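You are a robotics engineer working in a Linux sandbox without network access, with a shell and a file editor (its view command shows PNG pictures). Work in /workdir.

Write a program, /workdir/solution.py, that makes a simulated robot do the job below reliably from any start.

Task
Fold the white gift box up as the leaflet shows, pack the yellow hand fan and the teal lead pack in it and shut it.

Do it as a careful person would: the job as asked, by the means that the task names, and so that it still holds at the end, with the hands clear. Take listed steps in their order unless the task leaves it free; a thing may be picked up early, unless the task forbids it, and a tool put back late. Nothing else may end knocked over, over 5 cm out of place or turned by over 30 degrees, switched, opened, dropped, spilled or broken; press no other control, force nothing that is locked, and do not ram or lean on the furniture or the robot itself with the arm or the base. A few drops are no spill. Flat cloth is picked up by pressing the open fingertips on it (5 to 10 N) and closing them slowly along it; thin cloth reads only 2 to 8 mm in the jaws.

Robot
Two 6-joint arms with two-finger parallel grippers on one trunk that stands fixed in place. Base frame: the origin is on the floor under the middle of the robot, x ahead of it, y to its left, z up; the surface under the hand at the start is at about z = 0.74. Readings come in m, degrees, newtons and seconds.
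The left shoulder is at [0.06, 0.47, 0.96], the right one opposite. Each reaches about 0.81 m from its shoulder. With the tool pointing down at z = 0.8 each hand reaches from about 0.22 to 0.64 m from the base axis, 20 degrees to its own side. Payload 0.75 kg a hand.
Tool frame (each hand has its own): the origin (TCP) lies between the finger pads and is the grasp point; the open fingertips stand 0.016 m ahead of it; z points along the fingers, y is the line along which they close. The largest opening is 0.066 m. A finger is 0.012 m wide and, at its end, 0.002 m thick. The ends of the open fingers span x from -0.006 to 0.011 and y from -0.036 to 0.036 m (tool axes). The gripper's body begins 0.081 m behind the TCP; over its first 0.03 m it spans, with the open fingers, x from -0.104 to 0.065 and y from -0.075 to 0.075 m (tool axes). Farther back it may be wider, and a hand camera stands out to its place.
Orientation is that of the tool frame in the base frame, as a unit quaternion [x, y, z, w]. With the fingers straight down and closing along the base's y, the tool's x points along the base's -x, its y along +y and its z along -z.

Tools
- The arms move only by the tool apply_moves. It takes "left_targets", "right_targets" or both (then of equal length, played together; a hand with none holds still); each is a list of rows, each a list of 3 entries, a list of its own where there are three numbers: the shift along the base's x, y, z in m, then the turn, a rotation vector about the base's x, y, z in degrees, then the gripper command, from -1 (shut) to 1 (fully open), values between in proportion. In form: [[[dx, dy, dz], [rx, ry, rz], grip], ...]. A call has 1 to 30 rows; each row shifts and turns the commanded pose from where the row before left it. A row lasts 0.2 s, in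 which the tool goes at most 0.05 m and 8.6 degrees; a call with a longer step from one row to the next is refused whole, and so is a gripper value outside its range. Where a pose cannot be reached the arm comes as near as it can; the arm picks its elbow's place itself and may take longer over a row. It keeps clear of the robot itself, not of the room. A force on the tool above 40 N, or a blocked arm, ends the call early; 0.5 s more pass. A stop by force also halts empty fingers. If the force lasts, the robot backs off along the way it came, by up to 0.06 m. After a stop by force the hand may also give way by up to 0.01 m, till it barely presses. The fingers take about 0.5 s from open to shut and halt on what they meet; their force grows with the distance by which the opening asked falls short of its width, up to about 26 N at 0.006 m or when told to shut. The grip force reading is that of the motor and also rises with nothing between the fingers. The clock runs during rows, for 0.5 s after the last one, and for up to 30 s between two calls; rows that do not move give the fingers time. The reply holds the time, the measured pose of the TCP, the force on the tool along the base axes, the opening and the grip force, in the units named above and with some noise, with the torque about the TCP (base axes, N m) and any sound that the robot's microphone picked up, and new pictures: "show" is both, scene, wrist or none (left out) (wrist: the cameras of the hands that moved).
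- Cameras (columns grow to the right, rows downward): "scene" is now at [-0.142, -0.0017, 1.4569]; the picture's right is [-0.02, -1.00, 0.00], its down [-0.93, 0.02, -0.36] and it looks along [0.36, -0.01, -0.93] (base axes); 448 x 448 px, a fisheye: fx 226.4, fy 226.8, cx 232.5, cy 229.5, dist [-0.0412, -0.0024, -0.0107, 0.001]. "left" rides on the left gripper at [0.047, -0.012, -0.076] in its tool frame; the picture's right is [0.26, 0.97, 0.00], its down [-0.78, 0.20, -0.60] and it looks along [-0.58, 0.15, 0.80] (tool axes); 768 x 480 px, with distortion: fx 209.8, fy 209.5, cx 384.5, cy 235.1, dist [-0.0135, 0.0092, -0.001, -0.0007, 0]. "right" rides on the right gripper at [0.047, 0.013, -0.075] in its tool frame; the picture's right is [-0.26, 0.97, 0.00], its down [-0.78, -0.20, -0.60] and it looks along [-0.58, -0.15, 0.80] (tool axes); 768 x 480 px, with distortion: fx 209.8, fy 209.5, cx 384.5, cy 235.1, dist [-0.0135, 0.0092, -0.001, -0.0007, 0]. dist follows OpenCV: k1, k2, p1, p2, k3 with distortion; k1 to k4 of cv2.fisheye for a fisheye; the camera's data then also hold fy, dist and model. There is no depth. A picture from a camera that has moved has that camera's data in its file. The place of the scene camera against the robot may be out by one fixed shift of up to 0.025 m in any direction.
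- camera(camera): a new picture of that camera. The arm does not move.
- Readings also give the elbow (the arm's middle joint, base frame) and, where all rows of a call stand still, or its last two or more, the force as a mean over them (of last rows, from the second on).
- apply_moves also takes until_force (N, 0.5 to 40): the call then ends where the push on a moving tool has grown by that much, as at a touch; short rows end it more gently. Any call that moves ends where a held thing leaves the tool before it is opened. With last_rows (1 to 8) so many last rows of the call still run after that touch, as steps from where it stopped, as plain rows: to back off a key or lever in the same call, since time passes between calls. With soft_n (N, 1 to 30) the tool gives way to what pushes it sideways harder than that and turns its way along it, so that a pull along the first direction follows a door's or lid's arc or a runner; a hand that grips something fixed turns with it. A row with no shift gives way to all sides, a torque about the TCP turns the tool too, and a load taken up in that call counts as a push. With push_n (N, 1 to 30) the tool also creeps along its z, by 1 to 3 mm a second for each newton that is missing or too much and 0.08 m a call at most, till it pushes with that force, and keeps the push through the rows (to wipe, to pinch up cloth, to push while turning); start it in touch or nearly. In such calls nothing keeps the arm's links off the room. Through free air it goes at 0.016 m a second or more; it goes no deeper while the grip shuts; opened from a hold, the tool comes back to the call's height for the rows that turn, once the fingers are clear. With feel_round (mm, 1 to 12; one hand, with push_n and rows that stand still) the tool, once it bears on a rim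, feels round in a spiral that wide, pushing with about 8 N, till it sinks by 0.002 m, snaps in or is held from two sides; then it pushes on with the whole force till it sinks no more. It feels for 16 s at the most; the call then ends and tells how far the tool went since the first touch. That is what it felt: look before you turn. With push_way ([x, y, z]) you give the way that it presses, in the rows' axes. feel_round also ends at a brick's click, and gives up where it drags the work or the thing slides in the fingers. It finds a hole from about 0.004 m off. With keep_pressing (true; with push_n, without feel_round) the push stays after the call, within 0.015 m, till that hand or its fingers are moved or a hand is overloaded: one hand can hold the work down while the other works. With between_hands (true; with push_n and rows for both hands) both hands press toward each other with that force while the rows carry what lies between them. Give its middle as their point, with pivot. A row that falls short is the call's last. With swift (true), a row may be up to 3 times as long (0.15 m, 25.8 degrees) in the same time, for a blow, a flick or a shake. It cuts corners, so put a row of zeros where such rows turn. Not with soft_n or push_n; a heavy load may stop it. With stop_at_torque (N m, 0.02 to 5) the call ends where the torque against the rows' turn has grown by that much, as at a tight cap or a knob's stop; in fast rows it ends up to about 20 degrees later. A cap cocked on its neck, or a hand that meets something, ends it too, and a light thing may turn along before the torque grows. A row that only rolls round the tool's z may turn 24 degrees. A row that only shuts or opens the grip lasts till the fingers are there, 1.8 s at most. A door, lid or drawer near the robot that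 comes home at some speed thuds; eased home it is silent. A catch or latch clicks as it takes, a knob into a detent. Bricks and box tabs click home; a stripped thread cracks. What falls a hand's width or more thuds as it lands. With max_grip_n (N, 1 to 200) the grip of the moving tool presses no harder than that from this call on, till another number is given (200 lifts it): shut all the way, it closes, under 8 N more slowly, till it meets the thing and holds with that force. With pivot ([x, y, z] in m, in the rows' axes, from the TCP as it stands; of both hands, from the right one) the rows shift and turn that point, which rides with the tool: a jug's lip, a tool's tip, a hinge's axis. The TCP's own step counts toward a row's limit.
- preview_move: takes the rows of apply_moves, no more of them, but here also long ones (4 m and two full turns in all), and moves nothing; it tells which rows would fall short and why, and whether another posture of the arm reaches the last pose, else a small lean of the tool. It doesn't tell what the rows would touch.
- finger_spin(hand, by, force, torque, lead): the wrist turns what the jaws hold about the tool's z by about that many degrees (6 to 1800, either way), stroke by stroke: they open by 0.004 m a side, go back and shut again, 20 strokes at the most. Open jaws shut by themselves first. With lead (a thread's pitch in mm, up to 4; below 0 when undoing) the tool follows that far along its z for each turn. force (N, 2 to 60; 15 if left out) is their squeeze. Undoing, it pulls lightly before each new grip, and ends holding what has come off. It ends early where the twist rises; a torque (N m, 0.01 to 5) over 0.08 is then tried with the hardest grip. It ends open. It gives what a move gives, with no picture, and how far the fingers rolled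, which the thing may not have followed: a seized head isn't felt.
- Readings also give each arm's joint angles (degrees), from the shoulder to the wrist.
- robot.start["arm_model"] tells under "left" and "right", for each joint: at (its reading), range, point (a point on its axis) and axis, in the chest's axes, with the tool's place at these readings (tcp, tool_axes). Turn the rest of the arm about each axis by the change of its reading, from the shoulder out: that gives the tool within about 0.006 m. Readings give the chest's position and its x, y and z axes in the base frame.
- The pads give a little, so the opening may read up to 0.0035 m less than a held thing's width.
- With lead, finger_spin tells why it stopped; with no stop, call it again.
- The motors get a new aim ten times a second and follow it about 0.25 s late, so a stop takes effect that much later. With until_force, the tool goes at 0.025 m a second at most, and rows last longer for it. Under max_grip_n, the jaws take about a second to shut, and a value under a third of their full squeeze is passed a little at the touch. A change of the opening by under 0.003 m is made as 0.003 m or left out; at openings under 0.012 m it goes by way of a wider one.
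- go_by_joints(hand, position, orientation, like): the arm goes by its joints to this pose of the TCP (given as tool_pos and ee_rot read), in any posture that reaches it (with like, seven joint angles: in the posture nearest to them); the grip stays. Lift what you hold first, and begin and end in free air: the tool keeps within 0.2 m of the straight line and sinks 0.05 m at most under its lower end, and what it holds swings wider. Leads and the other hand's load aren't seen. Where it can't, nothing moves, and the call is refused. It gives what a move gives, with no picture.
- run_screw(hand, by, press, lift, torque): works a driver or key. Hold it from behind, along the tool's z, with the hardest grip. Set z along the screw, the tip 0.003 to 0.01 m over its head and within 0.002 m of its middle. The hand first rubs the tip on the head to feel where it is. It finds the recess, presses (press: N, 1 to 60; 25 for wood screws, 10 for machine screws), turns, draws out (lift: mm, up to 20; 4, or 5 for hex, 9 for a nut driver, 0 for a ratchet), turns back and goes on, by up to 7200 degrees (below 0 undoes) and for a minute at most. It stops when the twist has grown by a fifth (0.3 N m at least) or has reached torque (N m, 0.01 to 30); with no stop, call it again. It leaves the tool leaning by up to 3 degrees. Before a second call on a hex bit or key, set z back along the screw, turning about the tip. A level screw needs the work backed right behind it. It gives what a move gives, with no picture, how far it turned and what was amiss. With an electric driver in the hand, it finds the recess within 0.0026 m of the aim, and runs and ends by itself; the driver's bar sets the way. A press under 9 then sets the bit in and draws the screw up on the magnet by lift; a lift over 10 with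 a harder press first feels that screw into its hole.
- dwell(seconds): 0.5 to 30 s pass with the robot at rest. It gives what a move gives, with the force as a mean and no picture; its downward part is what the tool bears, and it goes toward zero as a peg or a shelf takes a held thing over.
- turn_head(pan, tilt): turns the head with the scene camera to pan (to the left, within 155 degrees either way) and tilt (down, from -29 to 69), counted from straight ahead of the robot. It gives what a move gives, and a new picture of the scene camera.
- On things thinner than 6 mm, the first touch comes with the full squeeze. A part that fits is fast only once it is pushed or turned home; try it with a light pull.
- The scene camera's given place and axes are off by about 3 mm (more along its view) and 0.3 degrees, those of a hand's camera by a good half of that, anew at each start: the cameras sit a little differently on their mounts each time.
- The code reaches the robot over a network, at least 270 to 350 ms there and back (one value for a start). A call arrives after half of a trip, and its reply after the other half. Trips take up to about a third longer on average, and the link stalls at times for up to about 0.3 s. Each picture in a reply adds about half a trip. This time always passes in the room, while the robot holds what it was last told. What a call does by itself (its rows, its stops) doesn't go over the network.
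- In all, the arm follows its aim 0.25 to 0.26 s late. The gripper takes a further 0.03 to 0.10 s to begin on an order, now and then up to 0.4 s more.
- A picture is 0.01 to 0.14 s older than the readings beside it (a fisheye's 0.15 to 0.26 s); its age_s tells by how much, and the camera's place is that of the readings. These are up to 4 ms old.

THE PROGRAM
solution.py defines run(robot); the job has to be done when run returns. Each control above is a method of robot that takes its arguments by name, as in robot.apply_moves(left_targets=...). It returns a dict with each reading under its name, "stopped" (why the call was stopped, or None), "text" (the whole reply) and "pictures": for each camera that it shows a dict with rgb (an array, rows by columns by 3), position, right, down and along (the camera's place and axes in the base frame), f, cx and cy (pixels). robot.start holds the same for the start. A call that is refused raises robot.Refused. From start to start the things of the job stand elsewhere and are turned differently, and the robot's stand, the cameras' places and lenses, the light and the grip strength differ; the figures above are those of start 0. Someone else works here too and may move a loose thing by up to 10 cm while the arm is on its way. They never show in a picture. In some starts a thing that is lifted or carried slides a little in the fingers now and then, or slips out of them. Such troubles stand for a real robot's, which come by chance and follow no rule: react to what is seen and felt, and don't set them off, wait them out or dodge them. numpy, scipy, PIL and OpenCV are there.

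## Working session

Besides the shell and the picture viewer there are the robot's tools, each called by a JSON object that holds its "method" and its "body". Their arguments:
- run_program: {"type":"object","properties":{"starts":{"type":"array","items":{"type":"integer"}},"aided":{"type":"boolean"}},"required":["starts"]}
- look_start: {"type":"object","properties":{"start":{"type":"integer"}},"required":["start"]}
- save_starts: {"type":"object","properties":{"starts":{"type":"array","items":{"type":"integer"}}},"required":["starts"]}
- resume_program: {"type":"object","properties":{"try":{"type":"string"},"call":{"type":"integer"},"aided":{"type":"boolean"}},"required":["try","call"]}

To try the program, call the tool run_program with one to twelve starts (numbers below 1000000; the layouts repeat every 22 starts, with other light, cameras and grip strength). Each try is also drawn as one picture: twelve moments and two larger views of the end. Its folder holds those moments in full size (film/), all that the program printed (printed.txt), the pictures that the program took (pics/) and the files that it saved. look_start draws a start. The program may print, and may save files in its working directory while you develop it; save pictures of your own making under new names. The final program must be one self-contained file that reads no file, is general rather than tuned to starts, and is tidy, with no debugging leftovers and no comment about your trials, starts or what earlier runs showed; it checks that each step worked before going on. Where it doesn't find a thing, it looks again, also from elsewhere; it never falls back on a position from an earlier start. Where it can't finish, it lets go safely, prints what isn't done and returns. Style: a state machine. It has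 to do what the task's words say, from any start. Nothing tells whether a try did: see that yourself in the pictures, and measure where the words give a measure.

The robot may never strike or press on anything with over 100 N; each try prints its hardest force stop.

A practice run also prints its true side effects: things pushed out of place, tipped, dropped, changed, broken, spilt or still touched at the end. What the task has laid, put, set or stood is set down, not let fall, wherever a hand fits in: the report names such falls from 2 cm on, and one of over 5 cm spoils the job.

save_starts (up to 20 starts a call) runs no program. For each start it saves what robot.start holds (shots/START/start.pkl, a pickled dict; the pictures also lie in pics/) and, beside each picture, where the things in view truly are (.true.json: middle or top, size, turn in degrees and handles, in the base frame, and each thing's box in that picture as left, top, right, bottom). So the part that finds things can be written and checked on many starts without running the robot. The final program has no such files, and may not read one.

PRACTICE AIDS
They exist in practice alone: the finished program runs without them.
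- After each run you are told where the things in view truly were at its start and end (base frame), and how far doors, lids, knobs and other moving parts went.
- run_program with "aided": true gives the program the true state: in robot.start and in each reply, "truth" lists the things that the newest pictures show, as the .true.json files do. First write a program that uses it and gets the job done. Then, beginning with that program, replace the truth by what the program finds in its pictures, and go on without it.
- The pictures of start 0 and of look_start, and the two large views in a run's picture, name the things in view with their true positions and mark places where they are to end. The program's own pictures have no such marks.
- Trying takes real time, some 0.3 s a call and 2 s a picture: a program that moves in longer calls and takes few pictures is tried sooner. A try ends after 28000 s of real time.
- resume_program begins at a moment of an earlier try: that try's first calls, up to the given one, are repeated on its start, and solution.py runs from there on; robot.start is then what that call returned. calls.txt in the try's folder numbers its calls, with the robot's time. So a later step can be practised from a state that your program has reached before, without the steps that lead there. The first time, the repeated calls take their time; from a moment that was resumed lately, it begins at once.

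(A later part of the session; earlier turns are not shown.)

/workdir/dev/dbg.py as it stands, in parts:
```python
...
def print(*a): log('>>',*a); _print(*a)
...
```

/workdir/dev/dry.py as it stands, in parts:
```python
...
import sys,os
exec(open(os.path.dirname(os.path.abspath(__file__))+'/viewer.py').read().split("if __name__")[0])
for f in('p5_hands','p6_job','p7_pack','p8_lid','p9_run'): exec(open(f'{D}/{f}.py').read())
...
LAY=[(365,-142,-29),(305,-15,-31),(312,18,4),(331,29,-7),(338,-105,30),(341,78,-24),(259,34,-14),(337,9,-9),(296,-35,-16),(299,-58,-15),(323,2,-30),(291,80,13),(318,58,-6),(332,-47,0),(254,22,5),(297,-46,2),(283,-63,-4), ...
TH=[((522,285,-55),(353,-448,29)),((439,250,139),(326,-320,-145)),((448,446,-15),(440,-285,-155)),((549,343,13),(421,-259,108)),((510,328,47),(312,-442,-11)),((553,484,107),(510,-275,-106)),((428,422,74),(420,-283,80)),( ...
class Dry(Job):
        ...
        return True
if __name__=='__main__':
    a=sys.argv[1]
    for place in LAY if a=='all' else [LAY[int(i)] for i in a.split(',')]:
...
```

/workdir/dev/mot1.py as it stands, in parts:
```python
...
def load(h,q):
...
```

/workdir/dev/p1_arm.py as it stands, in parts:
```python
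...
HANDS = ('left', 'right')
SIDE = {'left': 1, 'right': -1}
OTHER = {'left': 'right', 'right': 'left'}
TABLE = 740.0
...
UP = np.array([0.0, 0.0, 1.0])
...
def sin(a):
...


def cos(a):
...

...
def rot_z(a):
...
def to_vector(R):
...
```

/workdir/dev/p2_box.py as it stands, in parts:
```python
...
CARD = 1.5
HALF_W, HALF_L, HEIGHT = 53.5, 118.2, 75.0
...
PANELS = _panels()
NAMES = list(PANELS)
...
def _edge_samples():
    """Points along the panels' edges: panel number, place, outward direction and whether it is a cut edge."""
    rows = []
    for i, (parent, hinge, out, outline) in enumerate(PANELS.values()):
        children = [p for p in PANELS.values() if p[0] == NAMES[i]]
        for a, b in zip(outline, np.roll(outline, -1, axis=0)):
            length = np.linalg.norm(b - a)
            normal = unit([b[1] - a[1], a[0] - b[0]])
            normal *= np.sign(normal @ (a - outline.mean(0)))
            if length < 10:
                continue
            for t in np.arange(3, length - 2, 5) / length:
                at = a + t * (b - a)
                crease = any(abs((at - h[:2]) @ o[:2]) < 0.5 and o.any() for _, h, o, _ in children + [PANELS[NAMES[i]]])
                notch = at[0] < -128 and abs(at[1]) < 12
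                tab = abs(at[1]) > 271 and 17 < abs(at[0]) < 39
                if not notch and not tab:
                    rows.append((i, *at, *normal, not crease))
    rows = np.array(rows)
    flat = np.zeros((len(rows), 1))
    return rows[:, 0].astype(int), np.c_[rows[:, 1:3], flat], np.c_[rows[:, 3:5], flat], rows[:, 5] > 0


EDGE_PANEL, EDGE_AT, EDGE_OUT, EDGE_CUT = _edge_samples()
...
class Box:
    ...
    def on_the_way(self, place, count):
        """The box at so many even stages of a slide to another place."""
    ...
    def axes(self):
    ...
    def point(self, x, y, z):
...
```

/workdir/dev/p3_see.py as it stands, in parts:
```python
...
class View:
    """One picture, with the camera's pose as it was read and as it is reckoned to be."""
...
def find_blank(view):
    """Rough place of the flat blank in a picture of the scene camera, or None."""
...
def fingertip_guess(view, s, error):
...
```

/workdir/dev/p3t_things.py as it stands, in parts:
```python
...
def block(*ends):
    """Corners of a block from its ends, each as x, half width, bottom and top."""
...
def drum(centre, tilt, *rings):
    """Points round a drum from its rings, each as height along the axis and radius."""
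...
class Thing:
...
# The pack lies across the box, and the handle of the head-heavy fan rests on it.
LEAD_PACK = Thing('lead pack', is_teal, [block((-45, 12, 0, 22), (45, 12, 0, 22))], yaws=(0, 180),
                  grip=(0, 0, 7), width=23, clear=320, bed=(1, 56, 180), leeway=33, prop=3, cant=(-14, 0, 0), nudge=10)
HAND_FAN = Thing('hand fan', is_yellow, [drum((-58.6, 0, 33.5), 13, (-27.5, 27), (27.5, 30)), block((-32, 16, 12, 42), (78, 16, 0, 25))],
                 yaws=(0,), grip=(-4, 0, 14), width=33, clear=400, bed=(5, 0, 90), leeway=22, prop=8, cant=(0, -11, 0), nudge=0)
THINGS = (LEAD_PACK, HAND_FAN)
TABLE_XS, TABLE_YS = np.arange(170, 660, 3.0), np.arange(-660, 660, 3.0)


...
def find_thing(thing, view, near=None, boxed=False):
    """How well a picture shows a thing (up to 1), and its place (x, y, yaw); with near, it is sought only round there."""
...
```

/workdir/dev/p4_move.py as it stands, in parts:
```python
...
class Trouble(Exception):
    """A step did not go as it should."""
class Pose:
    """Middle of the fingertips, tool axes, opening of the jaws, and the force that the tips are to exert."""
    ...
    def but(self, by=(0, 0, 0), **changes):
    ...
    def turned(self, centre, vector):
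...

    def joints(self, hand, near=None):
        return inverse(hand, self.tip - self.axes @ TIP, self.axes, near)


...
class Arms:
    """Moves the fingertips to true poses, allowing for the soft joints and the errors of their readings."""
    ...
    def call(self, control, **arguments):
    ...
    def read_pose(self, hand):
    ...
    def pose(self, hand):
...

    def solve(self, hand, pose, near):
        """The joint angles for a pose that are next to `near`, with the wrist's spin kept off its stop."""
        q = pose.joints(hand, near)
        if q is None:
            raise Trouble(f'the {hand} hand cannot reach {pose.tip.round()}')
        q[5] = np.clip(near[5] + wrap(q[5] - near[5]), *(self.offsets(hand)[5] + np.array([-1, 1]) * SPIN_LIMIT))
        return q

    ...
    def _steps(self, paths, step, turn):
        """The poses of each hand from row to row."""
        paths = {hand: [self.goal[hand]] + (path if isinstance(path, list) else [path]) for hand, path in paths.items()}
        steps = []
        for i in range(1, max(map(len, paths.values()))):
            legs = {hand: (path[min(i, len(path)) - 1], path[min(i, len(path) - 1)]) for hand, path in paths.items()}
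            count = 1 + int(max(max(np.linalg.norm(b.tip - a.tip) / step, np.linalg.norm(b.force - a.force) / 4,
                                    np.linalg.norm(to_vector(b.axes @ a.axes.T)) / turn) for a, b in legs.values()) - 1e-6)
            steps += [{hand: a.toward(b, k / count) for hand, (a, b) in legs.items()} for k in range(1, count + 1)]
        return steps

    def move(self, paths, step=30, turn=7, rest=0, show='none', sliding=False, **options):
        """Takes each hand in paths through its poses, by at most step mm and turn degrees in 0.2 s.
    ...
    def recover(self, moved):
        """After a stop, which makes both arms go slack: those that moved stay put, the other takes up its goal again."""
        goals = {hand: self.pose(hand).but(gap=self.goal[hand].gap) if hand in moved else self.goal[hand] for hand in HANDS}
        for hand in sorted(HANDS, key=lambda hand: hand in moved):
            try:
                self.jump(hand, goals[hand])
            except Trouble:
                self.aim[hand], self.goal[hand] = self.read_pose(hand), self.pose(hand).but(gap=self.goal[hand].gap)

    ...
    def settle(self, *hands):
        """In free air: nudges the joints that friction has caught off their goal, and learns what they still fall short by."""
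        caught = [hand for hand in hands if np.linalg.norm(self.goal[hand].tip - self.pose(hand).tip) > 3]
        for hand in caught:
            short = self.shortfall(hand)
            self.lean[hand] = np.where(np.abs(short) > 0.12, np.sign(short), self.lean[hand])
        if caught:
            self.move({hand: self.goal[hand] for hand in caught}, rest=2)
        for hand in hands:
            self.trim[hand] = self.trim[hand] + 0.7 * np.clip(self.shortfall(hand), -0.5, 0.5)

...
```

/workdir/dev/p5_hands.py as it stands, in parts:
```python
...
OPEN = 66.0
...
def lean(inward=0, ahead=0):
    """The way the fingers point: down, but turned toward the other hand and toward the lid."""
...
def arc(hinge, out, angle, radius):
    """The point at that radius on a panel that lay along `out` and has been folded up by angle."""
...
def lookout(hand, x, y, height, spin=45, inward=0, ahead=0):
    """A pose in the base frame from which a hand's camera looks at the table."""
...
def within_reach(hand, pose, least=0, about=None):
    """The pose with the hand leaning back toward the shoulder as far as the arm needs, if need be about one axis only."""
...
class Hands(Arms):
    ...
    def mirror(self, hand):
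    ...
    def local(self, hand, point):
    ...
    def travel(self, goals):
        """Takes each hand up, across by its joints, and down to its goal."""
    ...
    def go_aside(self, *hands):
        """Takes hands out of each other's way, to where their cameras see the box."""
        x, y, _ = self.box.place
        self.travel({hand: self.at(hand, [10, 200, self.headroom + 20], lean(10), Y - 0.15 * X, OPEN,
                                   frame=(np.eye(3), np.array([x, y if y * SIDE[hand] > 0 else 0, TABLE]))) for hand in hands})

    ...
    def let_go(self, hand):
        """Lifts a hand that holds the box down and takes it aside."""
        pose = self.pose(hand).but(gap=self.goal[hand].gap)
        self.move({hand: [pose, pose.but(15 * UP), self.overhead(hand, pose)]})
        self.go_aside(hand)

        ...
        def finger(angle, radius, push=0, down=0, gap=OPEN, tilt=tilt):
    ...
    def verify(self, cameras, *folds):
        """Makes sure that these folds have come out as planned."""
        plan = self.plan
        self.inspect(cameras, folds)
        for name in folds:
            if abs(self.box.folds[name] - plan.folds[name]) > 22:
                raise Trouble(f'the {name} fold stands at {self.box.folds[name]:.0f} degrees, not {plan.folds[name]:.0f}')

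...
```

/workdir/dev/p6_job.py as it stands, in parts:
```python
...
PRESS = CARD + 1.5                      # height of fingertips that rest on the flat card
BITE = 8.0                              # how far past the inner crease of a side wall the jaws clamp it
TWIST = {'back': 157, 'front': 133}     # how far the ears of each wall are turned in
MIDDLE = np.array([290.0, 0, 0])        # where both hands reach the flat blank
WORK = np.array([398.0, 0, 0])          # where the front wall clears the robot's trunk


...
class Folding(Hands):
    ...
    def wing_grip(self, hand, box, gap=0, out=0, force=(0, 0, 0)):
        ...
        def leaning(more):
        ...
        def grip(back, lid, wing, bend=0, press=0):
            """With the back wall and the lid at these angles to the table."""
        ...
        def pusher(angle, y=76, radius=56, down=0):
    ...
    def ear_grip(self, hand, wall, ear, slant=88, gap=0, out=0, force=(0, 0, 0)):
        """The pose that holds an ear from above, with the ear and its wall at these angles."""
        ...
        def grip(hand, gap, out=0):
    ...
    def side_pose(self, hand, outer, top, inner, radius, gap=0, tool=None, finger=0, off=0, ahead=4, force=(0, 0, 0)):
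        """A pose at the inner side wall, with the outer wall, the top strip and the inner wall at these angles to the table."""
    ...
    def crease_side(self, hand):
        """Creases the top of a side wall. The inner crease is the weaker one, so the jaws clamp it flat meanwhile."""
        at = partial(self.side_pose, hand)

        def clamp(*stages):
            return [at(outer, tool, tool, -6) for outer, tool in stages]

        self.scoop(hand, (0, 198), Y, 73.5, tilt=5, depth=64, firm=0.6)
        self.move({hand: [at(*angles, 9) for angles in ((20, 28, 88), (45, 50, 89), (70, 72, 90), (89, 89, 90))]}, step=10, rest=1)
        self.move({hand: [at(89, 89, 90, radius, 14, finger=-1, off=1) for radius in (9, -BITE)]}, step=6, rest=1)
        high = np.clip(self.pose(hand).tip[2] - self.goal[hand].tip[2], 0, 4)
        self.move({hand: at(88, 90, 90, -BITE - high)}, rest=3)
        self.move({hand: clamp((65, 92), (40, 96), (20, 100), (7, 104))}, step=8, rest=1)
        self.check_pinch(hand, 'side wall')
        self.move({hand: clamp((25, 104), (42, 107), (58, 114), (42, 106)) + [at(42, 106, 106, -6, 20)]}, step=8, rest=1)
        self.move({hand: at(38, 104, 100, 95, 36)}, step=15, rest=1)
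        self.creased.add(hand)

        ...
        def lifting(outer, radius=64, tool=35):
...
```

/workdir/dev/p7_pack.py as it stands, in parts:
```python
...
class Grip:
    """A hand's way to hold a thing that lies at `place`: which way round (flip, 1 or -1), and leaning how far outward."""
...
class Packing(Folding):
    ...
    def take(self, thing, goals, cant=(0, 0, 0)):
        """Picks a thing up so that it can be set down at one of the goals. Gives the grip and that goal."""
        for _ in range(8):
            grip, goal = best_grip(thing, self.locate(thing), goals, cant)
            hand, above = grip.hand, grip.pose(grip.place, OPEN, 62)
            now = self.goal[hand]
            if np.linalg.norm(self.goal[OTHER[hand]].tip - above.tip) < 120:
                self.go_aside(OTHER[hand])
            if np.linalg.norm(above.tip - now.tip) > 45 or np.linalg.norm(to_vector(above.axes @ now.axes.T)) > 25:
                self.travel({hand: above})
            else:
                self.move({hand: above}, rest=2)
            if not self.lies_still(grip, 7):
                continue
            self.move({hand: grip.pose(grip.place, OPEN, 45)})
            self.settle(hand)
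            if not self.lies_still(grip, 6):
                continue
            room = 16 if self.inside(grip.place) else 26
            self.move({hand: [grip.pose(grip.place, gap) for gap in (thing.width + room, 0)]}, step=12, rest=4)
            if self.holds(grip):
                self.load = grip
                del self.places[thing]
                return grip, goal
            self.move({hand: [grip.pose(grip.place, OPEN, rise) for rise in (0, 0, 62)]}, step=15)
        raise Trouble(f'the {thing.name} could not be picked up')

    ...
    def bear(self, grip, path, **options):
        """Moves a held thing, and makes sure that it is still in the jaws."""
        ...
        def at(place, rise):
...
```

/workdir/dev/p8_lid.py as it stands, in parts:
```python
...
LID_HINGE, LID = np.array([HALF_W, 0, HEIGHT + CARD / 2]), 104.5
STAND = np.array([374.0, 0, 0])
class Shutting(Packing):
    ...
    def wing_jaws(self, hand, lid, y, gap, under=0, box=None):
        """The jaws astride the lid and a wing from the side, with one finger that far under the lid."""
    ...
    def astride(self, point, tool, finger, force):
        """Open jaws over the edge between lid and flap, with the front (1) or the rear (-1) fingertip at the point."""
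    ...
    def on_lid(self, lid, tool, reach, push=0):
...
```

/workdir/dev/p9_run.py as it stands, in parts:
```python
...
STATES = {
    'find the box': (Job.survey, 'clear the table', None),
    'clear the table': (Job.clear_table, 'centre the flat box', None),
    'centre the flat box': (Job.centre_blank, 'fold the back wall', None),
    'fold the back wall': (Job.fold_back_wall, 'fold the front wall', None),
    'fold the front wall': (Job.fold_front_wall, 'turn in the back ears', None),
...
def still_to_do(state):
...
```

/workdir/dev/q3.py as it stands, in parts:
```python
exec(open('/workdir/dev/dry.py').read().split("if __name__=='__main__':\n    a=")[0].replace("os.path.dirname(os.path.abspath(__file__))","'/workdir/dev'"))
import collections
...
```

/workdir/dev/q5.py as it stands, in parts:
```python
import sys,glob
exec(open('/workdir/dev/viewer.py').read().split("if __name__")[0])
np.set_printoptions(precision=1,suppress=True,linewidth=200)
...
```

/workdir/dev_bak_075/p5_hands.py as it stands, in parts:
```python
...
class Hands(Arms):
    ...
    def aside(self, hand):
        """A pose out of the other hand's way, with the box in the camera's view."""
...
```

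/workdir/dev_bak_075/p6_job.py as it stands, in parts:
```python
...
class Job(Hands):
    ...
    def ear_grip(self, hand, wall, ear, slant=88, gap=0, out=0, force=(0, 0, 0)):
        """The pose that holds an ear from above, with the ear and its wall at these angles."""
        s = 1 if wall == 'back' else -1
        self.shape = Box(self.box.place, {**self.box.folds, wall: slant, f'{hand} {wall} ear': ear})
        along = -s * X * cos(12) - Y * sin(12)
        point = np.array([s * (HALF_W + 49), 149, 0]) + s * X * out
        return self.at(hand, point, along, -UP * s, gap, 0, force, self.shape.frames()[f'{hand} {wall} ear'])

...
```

```bash
cd /workdir && python3 - <<'E'
def sub(f,a,b):
    p='/workdir/dev/'+f; s=open(p).read(); assert s.count(a)==1,(f,a,s.count(a)); open(p,'w').write(s.replace(a,b))
sub('p6_job.py','''        high = np.clip(self.pose(hand).tip[2] - self.goal[hand].tip[2], 0, 4)
        self.move({hand: at(88, 90, 90, -BITE - high)}, rest=3)
''','''        self.move({hand: at(88, 90, 90, -BITE)}, rest=3)
''')
sub('p6_job.py','BITE = 8.0 ','BITE = 10.0')
E
cd dev; for f in p[1-9]*_*.py; do awk -v f=$f 'length($0)>120 {print f":"NR":"$0}' $f; done
```

```text
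p2_box.py:53:                crease = any(abs((at - h[:2]) @ o[:2]) < 0.5 and o.any() for _, h, o, _ in children + [PANELS[NAMES[i]]])
p3_see.py:84:            cv2.fillPoly(shape, [np.round((outline @ rot_z(yaw)[:2, :2].T)[:, ::-1] / step + reach).astype(np.int32)], 1)
p3_see.py:182:                yield np.array([fingertip_guess(view, s, error + 0.01 * e) - guess for e in np.eye(12)]).T / 0.01, pixel - guess
p3_see.py:241:    """Card and mat as each camera sees them on the table's plane, to compare with the shadows that a box casts there."""
p3t_things.py:43:        return [part @ rot_z(place[2]).T + [place[0], place[1], TABLE + boxed * (CARD + self.prop)] for part in self.parts]
p3t_things.py:53:HAND_FAN = Thing('hand fan', is_yellow, [drum((-58.6, 0, 33.5), 13, (-27.5, 27), (27.5, 30)), block((-32, 16, 12, 42), (78, 16, 0, 25))],
p3t_things.py:54:                 yaws=(0,), grip=(-4, 0, 14), width=33, clear=400, bed=(5, 0, 90), leeway=22, prop=8, cant=(0, -11, 0), nudge=0)
p3t_things.py:79:            steps = np.vstack([rot_z(place[2]).T * [1, 1, 0.8], [[-sin(place[2]), cos(place[2]), turn] for turn in (1, -1)]]) * size
p3t_things.py:89:    """How well a picture shows a thing (up to 1), and its place (x, y, yaw); with near, it is sought only round there."""
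p4_move.py:61:        return np.array(self.reply[hand + '_tool_pos']) * 1000, Rotation.from_quat(self.reply[hand + '_ee_rot']).as_matrix()
p4_move.py:93:        self.call('go_by_joints', hand=hand, position=(p / 1000).tolist(), orientation=Rotation.from_matrix(R).as_quat().tolist(),
p4_move.py:111:        return [(shift * share / 1000).tolist(), (turn * share).tolist(), float(np.clip(pose.gap / 33 - 1, -1, 1))], after
p4_move.py:120:                                    np.linalg.norm(to_vector(b.axes @ a.axes.T)) / turn) for a, b in legs.values()) - 1e-6)
p4_move.py:153:        """After a stop, which makes both arms go slack: those that moved stay put, the other takes up its goal again."""
p4_move.py:154:        goals = {hand: self.pose(hand).but(gap=self.goal[hand].gap) if hand in moved else self.goal[hand] for hand in HANDS}
p4_move.py:165:        """In free air: nudges the joints that friction has caught off their goal, and learns what they still fall short by."""
p5_hands.py:32:    """The pose with the hand leaning back toward the shoulder as far as the arm needs, if need be about one axis only."""
p5_hands.py:63:        return Pose(origin + M @ point - axes[:, 1] * SIDE[hand] * finger * gap / 2, axes, gap, self.mirror(hand) @ force)
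p5_hands.py:88:                                   frame=(np.eye(3), np.array([x, y if y * SIDE[hand] > 0 else 0, TABLE]))) for hand in hands})
p5_hands.py:129:            self.move({hand: [finger(0, length + 3.5), finger(0, length + 3.5, down=2.5), finger(0, length, 4, 2)]}, step=4, rest=2)
p5_hands.py:133:            self.move({hand: [finger(0, length, 3.5, 1)] + [finger(angle, length, 3) for angle in (0, 3, 15, 27, 39, 51, 63)]})
p5_hands.py:134:            self.move({hand: [finger(72, length - 4), finger(80, length - 24), finger(83, length - depth, gap=26)]}, step=10, rest=1)
p5_hands.py:152:        """Finds the box anew. It is taken to be as planned, unless a wide search over its place and these folds beats that by trust."""
p5_hands.py:166:                raise Trouble(f'the {name} fold stands at {self.box.folds[name]:.0f} degrees, not {plan.folds[name]:.0f}')
p6_job.py:41:        for x, y, *rest in ((330, 200, 160, 80), (420, 130, 140, 40, 35, 20), (380, 130, 120, 0, 10, -10), (310, 130, 110, 50, 30)):
p6_job.py:58:        poses = [within_reach(hand, self.at(hand, [x, y, PRESS]), 26) for x, y in ((70, 30), (70, 65), (70, 100), (20, 100))]
p6_job.py:96:        self.move({hand: [self.wing_grip(hand, box) for box in leaning(0).on_the_way(place, 5)]}, step=10, turn=3, rest=1)
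p6_job.py:124:        raising = ((20, 20, 70, 1), (45, 42, 45, 1), (65, 45, 35, 1.5), (45, 5, 35), (45, -5, 40)) if self.box.folds['back'] < 50 else ()
p6_job.py:161:        self.move({hand: [pusher(86, 55), *map(pusher, (86, 100, 120, 140, 155)), pusher(166, down=7)]}, step=10, rest=1)
p6_job.py:173:        return self.at(hand, [s * (HALF_W + 49 + out), 149, 0], -s * X * cos(12) - Y * sin(12), -UP * s, gap, 0, force, frame)
p6_job.py:197:        self.move({hand: [self.ear_grip(hand, wall, rest, gap=22, out=out) for out in (0, 45)] for hand in HANDS}, step=15, rest=1)
p6_job.py:207:        for stages, rest in (((-64, 125, 38), (-58, 98, 32), (-55, 90, 11)), 3), (((-55, 98, 30), (-55, 125, 32), (-58, 150, 38)), 1):
p6_job.py:214:        """A pose at the inner side wall, with the outer wall, the top strip and the inner wall at these angles to the table."""
p6_job.py:227:        self.move({hand: [at(*angles, 9) for angles in ((20, 28, 88), (45, 50, 89), (70, 72, 90), (89, 89, 90))]}, step=10, rest=1)
p6_job.py:232:        self.move({hand: clamp((25, 104), (42, 107), (58, 114), (42, 106)) + [at(42, 106, 106, -6, 20)]}, step=8, rest=1)
p6_job.py:245:        """Takes the weight off the ear that holds the box, and leans the back wall out so that the side's top drops past it."""
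p6_job.py:257:            return self.side_pose(hand, 90, 170, inner, radius, (119 - tip[1]) / sin(tool), tool, -1, 0.75, ahead, -0.5 * Y)
p6_job.py:259:        self.move({hand: [self.side_pose(hand, 30, 81, 95, 105, 40, 60, 0, 25, 0), lifting(22, 140), lifting(12, 115)]}, step=20)
p6_job.py:264:        for stage in ((165, 42, 24, 0), (185, 50, 27, 4), (210, 64, 32, 9), (235, 80, 36, 15), (252, 88, 38, 15), (261, 90, 38, 15)):
p6_job.py:300:            self.move({other: [self.ear_grip(other, 'back', 86, 90, *at) for at in ((0, 0), (22, 0), (22, 45))]}, step=15)
p7_pack.py:10:    """How ill a pose suits the arm: a wrist near its stop or straight, a stretched elbow, or a gripper near the trunk."""
p7_pack.py:20:    """A hand's way to hold a thing that lies at `place`: which way round (flip, 1 or -1), and leaning how far outward."""
p7_pack.py:39:    grips = [Grip(hand, thing, place + [0, 0, turn], flip, away) for turn in thing.yaws for flip in (1, -1) for away in (0, 12, 22)]
p7_pack.py:121:        self.bear(grip, [within_reach(hand, grip.pose(stage, 0, rise)) for stage in np.linspace(place, end, 7)[1:]], step=25)
p7_pack.py:124:        """Lowers a thing toward a pose till it is borne, which is sooner if it has slid in the jaws. Gives the pose reached."""
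p7_pack.py:149:        swept = any((np.abs(box.local(points)[:, :2]) < [80, 295]).all(1).any() for box in self.box.on_the_way(MIDDLE, 6))
p8_lid.py:29:        return self.astride(arc(arc(LID_HINGE, X, lid, LID), X, lid + flap, reach) - inward * CARD / 2, 270, 1, inward * push)
p8_lid.py:42:        front, rear = sorted((self.box.local(pose.tip + s * pose.axes[:, 1] * pose.gap / 2) for s in (1, -1)), key=lambda tip: tip[0])
p8_lid.py:55:        self.move({hand: [self.wing_jaws(hand, lid, 104, 58, 14), self.wing_jaws(hand, lid + 10, 84, 44), clamp(hand, max(lid, 22))]
p8_lid.py:57:        self.move({hand: [clamp(hand, 22, box) for box in self.box.on_the_way(STAND, 4)] for hand in HANDS}, step=6, turn=2, rest=1)
p8_lid.py:68:        self.move({hand: [self.wing_jaws(hand, 55, *at) for at in ((84, 44, 3), (112, 50, 6), (160, 50, 6))]}, step=8, sliding=True)
p8_lid.py:73:        self.move({'right': [self.at('right', [-30, 140, 170], lean(30), -X), rim.but(self.mirror('right') @ [0, 15, 25]), rim.but(10 * UP)]}, rest=1)
p8_lid.py:102:        for *angles, reach, push in ((101, 50, 49, 0.3), (110, 58, 50, 0.6), (117, 70, 52, 1.1), (119, 85, 53, 1.7), (120, 100, 54, 2.1)):
p8_lid.py:112:            self.move({'left': roof.turned(self.box.point(*LID_HINGE), self.box.axes @ Y * (lid - angle))}, step=6, rest=1, sliding=True)
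p8_lid.py:115:        self.move({'left': [self.on_lid(153, 288, 62, 1.5), self.on_lid(158, 280, 75, 1.5)]}, step=6, rest=1, sliding=True, max_grip_n=200)
p9_run.py:49:# state: (action, next state, state after trouble). An action raises Trouble where a check fails, and may name the next state.
```

```bash
cd /workdir && rm -rf /tmp/before && mkdir /tmp/before && cp dev/*.py /tmp/before/ && cat > /tmp/wrap.py <<'E'
import re
def rep(f,start,new,extra=0):
    """replace the one line that begins with `start` (after its indent), and `extra` more lines"""
    p='/workdir/dev/'+f; L=open(p).read().split('\n'); k=[i for i,l in enumerate(L) if l.lstrip().startswith(start)]
    assert len(k)==1,(f,start,k); k=k[0]; ind=re.match(' *',L[k]).group(0)
    L[k:k+1+extra]=[ind+l if l else l for l in new.split('\n')]; open(p,'w').write('\n'.join(L))
f='p2_box.py'
rep(f,'children = [p for p',"hinges = [(hinge, out)] + [p[1:3] for p in PANELS.values() if p[0] == NAMES[i]]")
rep(f,'crease = any(',"crease = any(abs((at - h[:2]) @ o[:2]) < 0.5 and o.any() for h, o in hinges)")
f='p3_see.py'
rep(f,'cv2.fillPoly(shape',"cells = (outline @ rot_z(yaw)[:2, :2].T)[:, ::-1] / step + reach\ncv2.fillPoly(shape, [np.round(cells).astype(np.int32)], 1)")
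rep(f,'yield np.array([fingertip_guess',"moved = np.array([fingertip_guess(view, s, error + 0.01 * e) for e in np.eye(12)])\nyield (moved - guess).T / 0.01, pixel - guess")
rep(f,'"""Card and mat as each','"""Card and mat as each camera sees them on the table\'s plane, to compare with the shadows of a box there."""')
f='p3t_things.py'
rep(f,'return [part @ rot_z',"origin = [place[0], place[1], TABLE + boxed * (CARD + self.prop)]\nreturn [part @ rot_z(place[2]).T + origin for part in self.parts]")
rep(f,"LEAD_PACK = Thing(","""LEAD_PACK = Thing('lead pack', is_teal, [block((-45, 12, 0, 22), (45, 12, 0, 22))],
                  yaws=(0, 180), grip=(0, 0, 7), width=23, clear=320,
                  bed=(1, 56, 180), leeway=33, prop=3, cant=(-14, 0, 0), nudge=10)
HAND_FAN = Thing('hand fan', is_yellow,
                 [drum((-58.6, 0, 33.5), 13, (-27.5, 27), (27.5, 30)), block((-32, 16, 12, 42), (78, 16, 0, 25))],
                 yaws=(0,), grip=(-4, 0, 14), width=33, clear=400,
                 bed=(5, 0, 90), leeway=22, prop=8, cant=(0, -11, 0), nudge=0)""",3)
rep(f,'steps = np.vstack([rot_z',"swings = [[-sin(place[2]), cos(place[2]), turn] for turn in (1, -1)]\nsteps = np.vstack([rot_z(place[2]).T * [1, 1, 0.8], swings]) * size")
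rep(f,'"""How well a picture shows','"""How well a picture shows a thing (up to 1), and its place (x, y, yaw), sought anywhere or round `near`."""')
f='p4_move.py'
rep(f,"return np.array(self.reply[hand + '_tool_pos'])","position, orientation = self.reply[hand + '_tool_pos'], self.reply[hand + '_ee_rot']\nreturn np.array(position) * 1000, Rotation.from_quat(orientation).as_matrix()")
rep(f,"self.call('go_by_joints'","""self.call('go_by_joints', hand=hand, position=(p / 1000).tolist(),
          orientation=Rotation.from_matrix(R).as_quat().tolist(),""")
rep(f,"return [(shift * share","grip = float(np.clip(pose.gap / 33 - 1, -1, 1))\nreturn [(shift * share / 1000).tolist(), (turn * share).tolist(), grip], after")
rep(f,"count = 1 + int(max(max(","""count = 1 + int(max(a.rows_to(b, step, turn) for a, b in legs.values()) - 1e-6)""",1)
rep(f,"def joints(self, hand, near=None)",'''def shift_to(self, goal):
    return np.linalg.norm(goal.tip - self.tip)

def turn_to(self, goal):
    return np.linalg.norm(to_vector(goal.axes @ self.axes.T))

def rows_to(self, goal, step, turn):
    return max(self.shift_to(goal) / step, self.turn_to(goal) / turn, np.linalg.norm(goal.force - self.force) / 4)

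def joints(self, hand, near=None):''')
rep(f,'"""After a stop, which makes','"""After a stop, which makes both arms go slack: those that moved stay put, the other resumes its goal."""')
rep(f,"goals = {hand: self.pose(hand).but(gap","goals = {**self.goal, **{hand: self.stance(hand) for hand in moved}}")
rep(f,"self.aim[hand], self.goal[hand] = self.read_pose","self.aim[hand], self.goal[hand] = self.read_pose(hand), self.stance(hand)")
rep(f,"def solve(self, hand",'''def stance(self, hand):
    """Where a hand has got to, with the opening that it was told."""
    return self.pose(hand).but(gap=self.goal[hand].gap)

def solve(self, hand, pose, near):''')
rep(f,'"""In free air: nudges','"""In free air: nudges joints that friction has caught off their goal, and learns what they still lack."""')
rep(f,"caught = [hand for hand","caught = [hand for hand in hands if self.pose(hand).shift_to(self.goal[hand]) > 3]")
f='p5_hands.py'
rep(f,"pose = self.pose(hand).but(gap=self.goal[hand].gap)","pose = self.stance(hand)")
rep(f,'"""The pose with the hand leaning','"""The pose with the hand leaning back toward the shoulder as far as the arm needs, freely or about one axis."""')
rep(f,"return Pose(origin + M @ point","tip = origin + M @ point - axes[:, 1] * SIDE[hand] * finger * gap / 2\nreturn Pose(tip, axes, gap, self.mirror(hand) @ force)")
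rep(f,"x, y, _ = self.box.place","""def aside(hand):
    x, y, _ = self.box.place
    frame = np.eye(3), np.array([x, y if y * SIDE[hand] > 0 else 0, TABLE])
    return self.at(hand, [10, 200, self.headroom + 20], lean(10), Y - 0.15 * X, OPEN, frame=frame)

self.travel({hand: aside(hand) for hand in hands})""",2)
rep(f,"self.move({hand: [finger(0, length + 3.5), finger","landing = [finger(0, length + 3.5), finger(0, length + 3.5, down=2.5), finger(0, length, 4, 2)]\nself.move({hand: landing}, step=4, rest=2)")
rep(f,"self.move({hand: [finger(0, length, 3.5, 1)]","lifting = [finger(angle, length, 3) for angle in (0, 3, 15, 27, 39, 51, 63)]\nself.move({hand: [finger(0, length, 3.5, 1), *lifting]})")
rep(f,"self.move({hand: [finger(72,","closing = [finger(72, length - 4), finger(80, length - 24), finger(83, length - depth, gap=26)]\nself.move({hand: closing}, step=10, rest=1)")
rep(f,'"""Finds the box anew.','"""Finds the box anew: as planned, unless a wide search over its place and these folds beats that by trust."""')
rep(f,"if abs(self.box.folds[name] - plan.folds[name]) > 22","""seen, planned = self.box.folds[name], plan.folds[name]
if abs(seen - planned) > 22:
    raise Trouble(f'the {name} fold stands at {seen:.0f} degrees, not {planned:.0f}')""",1)
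f='p6_job.py'
rep(f,"for x, y, *rest in ((330, 200","""for x, y, *rest in SURVEY:
    self.move({hand: lookout(hand, x, middle + s * y, *rest) for hand, s in SIDE.items()}, rest=1, show='wrist')""",1)
rep(f,"WORK = np.array(","""WORK = np.array([398.0, 0, 0])          # where the front wall clears the robot's trunk
SURVEY = ((330, 200, 160, 80), (420, 130, 140, 40, 35, 20), (380, 130, 120, 0, 10, -10), (310, 130, 110, 50, 30))""")
rep(f,"poses = [within_reach(hand, self.at(hand, [x, y, PRESS])","spots = (70, 30), (70, 65), (70, 100), (20, 100)\nposes = [within_reach(hand, self.at(hand, [x, y, PRESS]), 26) for x, y in spots]")
rep(f,"self.move({hand: [self.wing_grip(hand, box) for box in leaning","sliding = [self.wing_grip(hand, box) for box in leaning(0).on_the_way(place, 5)]\nself.move({hand: sliding}, step=10, turn=3, rest=1)")
rep(f,"raising = ((20, 20","""raising = [(20, 20, 70, 1), (45, 42, 45, 1), (65, 45, 35, 1.5), (45, 5, 35), (45, -5, 40)]
tipping = [(70, 0, 50, 2, 2), (92, 5, 60, 2.5, 2), (114, 13, 73, 2.5, 3)]
for stage in raising + tipping if self.box.folds['back'] < 50 else tipping:""",1)
rep(f,"self.move({hand: [pusher(86, 55)","pushing = [pusher(86, 55), *map(pusher, (86, 100, 120, 140, 155)), pusher(166, down=7)]\nself.move({hand: pushing}, step=10, rest=1)")
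rep(f,"return self.at(hand, [s * (HALF_W + 49","along = -s * X * cos(12) - Y * sin(12)\nreturn self.at(hand, [s * (HALF_W + 49 + out), 149, 0], along, -UP * s, gap, 0, force, frame)")
rep(f,"self.move({hand: [self.ear_grip(hand, wall, rest, gap=22","leaving = {hand: [self.ear_grip(hand, wall, rest, gap=22, out=out) for out in (0, 45)] for hand in HANDS}\nself.move(leaving, step=15, rest=1)")
rep(f,"for stages, rest in (((-64","""squeezing, leaving = ((-64, 125, 38), (-58, 98, 32), (-55, 90, 11)), ((-55, 98, 30), (-55, 125, 32), (-58, 150, 38))
for stages, rest in (squeezing, 3), (leaving, 1):""".replace("squeezing, leaving = ((-64, 125, 38), (-58, 98, 32), (-55, 90, 11)), ((-55, 98, 30), (-55, 125, 32), (-58, 150, 38))","squeezing = (-64, 125, 38), (-58, 98, 32), (-55, 90, 11)\nleaving = (-55, 98, 30), (-55, 125, 32), (-58, 150, 38)"))
rep(f,'"""A pose at the inner side wall','"""A pose at the inner side wall, with outer wall, top strip and inner wall at these angles to the table."""')
rep(f,"self.move({hand: [at(*angles, 9)","straightening = (20, 28, 88), (45, 50, 89), (70, 72, 90), (89, 89, 90)\nself.move({hand: [at(*angles, 9) for angles in straightening]}, step=10, rest=1)")
rep(f,"self.move({hand: clamp((25, 104)","raising = clamp((25, 104), (42, 107), (58, 114), (42, 106))\nself.move({hand: [*raising, at(42, 106, 106, -6, 20)]}, step=8, rest=1)")
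rep(f,'"""Takes the weight off the ear','"""Unloads the ear that holds the box, and leans the back wall out so that the side\'s top drops past it."""')
rep(f,"return self.side_pose(hand, 90, 170, inner, radius, (119","gap = (119 - tip[1]) / sin(tool)\nreturn self.side_pose(hand, 90, 170, inner, radius, gap, tool, -1, 0.75, ahead, -0.5 * Y)")
rep(f,"self.move({hand: [self.side_pose(hand, 30, 81","clear = self.side_pose(hand, 30, 81, 95, 105, gap=40, tool=60, off=25, ahead=0)\nself.move({hand: [clear, lifting(22, 140), lifting(12, 115)]}, step=20)")
rep(f,"for stage in ((165, 42, 24, 0)","""for stage in ((165, 42, 24, 0), (185, 50, 27, 4), (210, 64, 32, 9),
              (235, 80, 36, 15), (252, 88, 38, 15), (261, 90, 38, 15)):""")
rep(f,"self.move({other: [self.ear_grip(other, 'back', 86, 90","leaving = [self.ear_grip(other, 'back', 86, 90, gap, out) for gap, out in ((0, 0), (22, 0), (22, 45))]\nself.move({other: leaving}, step=15)")
f='p7_pack.py'
rep(f,'"""How ill a pose suits','"""How ill a pose suits the arm: a wrist straight or near its stop, a stretched elbow, a hand near the trunk."""')
rep(f,'"""A hand\'s way to hold','"""A hand\'s way to hold a thing that lies at `place`: which way round (1 or -1), and leaning how far outward."""')
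rep(f,"grips = [Grip(hand","grips = [Grip(hand, thing, place + [0, 0, turn], flip, away)\n         for turn in thing.yaws for flip in (1, -1) for away in (0, 12, 22)]")
rep(f,"self.bear(grip, [within_reach(hand, grip.pose(stage","stages = np.linspace(place, end, 7)[1:]\nself.bear(grip, [within_reach(hand, grip.pose(stage, 0, rise)) for stage in stages], step=25)")
rep(f,'"""Lowers a thing toward','"""Lowers a thing till it is borne, which is short of the pose if it has slid. Gives the pose reached."""')
rep(f,"swept = any(","swept = any((np.abs(box.local(points)[:, :2]) < [80, 295]).all(1).any()\n            for box in self.box.on_the_way(MIDDLE, 6))")
rep(f,"now = self.goal[hand]","""if self.goal[OTHER[hand]].shift_to(above) < 120:
    self.go_aside(OTHER[hand])
if self.goal[hand].shift_to(above) > 45 or self.goal[hand].turn_to(above) > 25:""",3)
f='p8_lid.py'
rep(f,"return self.astride(arc(arc(LID_HINGE","point = arc(arc(LID_HINGE, X, lid, LID), X, lid + flap, reach) - inward * CARD / 2\nreturn self.astride(point, 270, 1, inward * push)")
rep(f,"front, rear = sorted(","tips = [self.box.local(pose.tip + s * pose.axes[:, 1] * pose.gap / 2) for s in (1, -1)]\nfront, rear = sorted(tips, key=lambda tip: tip[0])")
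rep(f,"self.move({hand: [self.wing_jaws(hand, lid, 104","""self.move({hand: [self.wing_jaws(hand, lid, 104, 58, 14), self.wing_jaws(hand, lid + 10, 84, 44),
                  clamp(hand, max(lid, 22))] for hand in HANDS}, step=10, rest=3)""",1)
rep(f,"self.move({hand: [clamp(hand, 22, box)","stages = self.box.on_the_way(STAND, 4)\nself.move({hand: [clamp(hand, 22, box) for box in stages] for hand in HANDS}, step=6, turn=2, rest=1)")
rep(f,"self.move({hand: [self.wing_jaws(hand, 55, *at)","leaving = [self.wing_jaws(hand, 55, *at) for at in ((84, 44, 3), (112, 50, 6), (160, 50, 6))]\nself.move({hand: leaving}, step=8, sliding=True)")
rep(f,"self.move({'right': [self.at('right', [-30","above = self.at('right', [-30, 140, 170], lean(30), -X)\nself.move({'right': [above, rim.but(self.mirror('right') @ [0, 15, 25]), rim.but(10 * UP)]}, rest=1)")
rep(f,"for *angles, reach, push in ((101","""for *angles, reach, push in ((101, 50, 49, 0.3), (110, 58, 50, 0.6), (117, 70, 52, 1.1),
                             (119, 85, 53, 1.7), (120, 100, 54, 2.1)):""")
rep(f,"self.move({'left': roof.turned(","lowered = roof.turned(self.box.point(*LID_HINGE), self.box.axes @ Y * (lid - angle))\nself.move({'left': lowered}, step=6, rest=1, sliding=True)")
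rep(f,"self.move({'left': [self.on_lid(153","pushing = [self.on_lid(153, 288, 62, 1.5), self.on_lid(158, 280, 75, 1.5)]\nself.move({'left': pushing}, step=6, rest=1, sliding=True, max_grip_n=200)")
rep('p9_run.py',"# state: (action","# state: (action, next state, state after trouble if not the same).\n# An action raises Trouble where a check fails, and may name the next state itself.")
E
python3 /tmp/wrap.py && cd dev && for f in p[1-9]*_*.py; do awk -v f=$f 'length($0)>120 {print f":"NR":"$0}' $f; done
cat > /tmp/trace.py <<'E'
import sys,hashlib
D0=sys.argv[1]
src=open('/workdir/dev/dry.py').read().split("if __name__=='__main__':\n    a=")[0].replace("os.path.dirname(os.path.abspath(__file__))",repr(D0))
__file__=D0+'/viewer.py'
exec(src)
assert D==D0,D
T=[]; mv=Dry.move
def move(s,paths,**k):
    s.goal0=dict(s.goal)
    if not any(p.joints(h) is None for h,P in paths.items() for p in (P if isinstance(P,list) else [P])):
        for st in Arms._steps(s,paths,k.get('step',30),k.get('turn',7)): T.append([np.r_[p.tip,p.axes.ravel(),p.gap,p.force].round(5).tolist() for p in st.values()])
    T.append(sorted(k.items())); return mv(s,paths,**k)
Dry.move=move
for i in (0,5):
    m=Dry(LAY[i]); m.true=dict(zip((HAND_FAN,LEAD_PACK),np.array(TH[i],float))); m.mute=True
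    for name in still_to_do('clear the table'): STATES[name][0](m)
st=pickle.load(open('/workdir/shots/3/start.pkl','rb')); v=View('scene',st); b=find_blank(v)
T.append((b.place.tolist(),[(round(q,5),p is not None and p.round(4).tolist()) for q,p in (find_thing(t,v) for t in THINGS)],EDGE_CUT.tolist()))
print(len(T),hashlib.md5(repr(T).encode()).hexdigest(),T[-1][:2])
E
head -8 viewer.py; python3 /tmp/trace.py /tmp/before; python3 /tmp/trace.py /workdir/dev
```

```text
import os,pickle,sys
D=os.path.dirname(os.path.abspath(__file__))
if 'Pose' not in globals():
    for f in('p1_arm','p2_box','p3_see','p3t_things','p4_move'): exec(open(f'{D}/{f}.py').read())
from scipy.spatial import ConvexHull
def cub(x,y,z): return np.array([[a,b,c] for a in x for b in y for c in z],float)
def parts(gap):
    P={}
3989 c98d8ca010d1b3fa9f3a611868beb4cd ([344.0, 48.0, -9.0], [(0.55381, [431.0242, -251.1094, 110.7]), (0.82922, [550.5348, 362.1124, 12.76])])
3989 c98d8ca010d1b3fa9f3a611868beb4cd ([344.0, 48.0, -9.0], [(0.55381, [431.0242, -251.1094, 110.7]), (0.82922, [550.5348, 362.1124, 12.76])])
```

```bash
cd /workdir && rm -rf dev_bak_081 && cp -r dev dev_bak_084 && ./mr b1
```

```text
(no output)
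```

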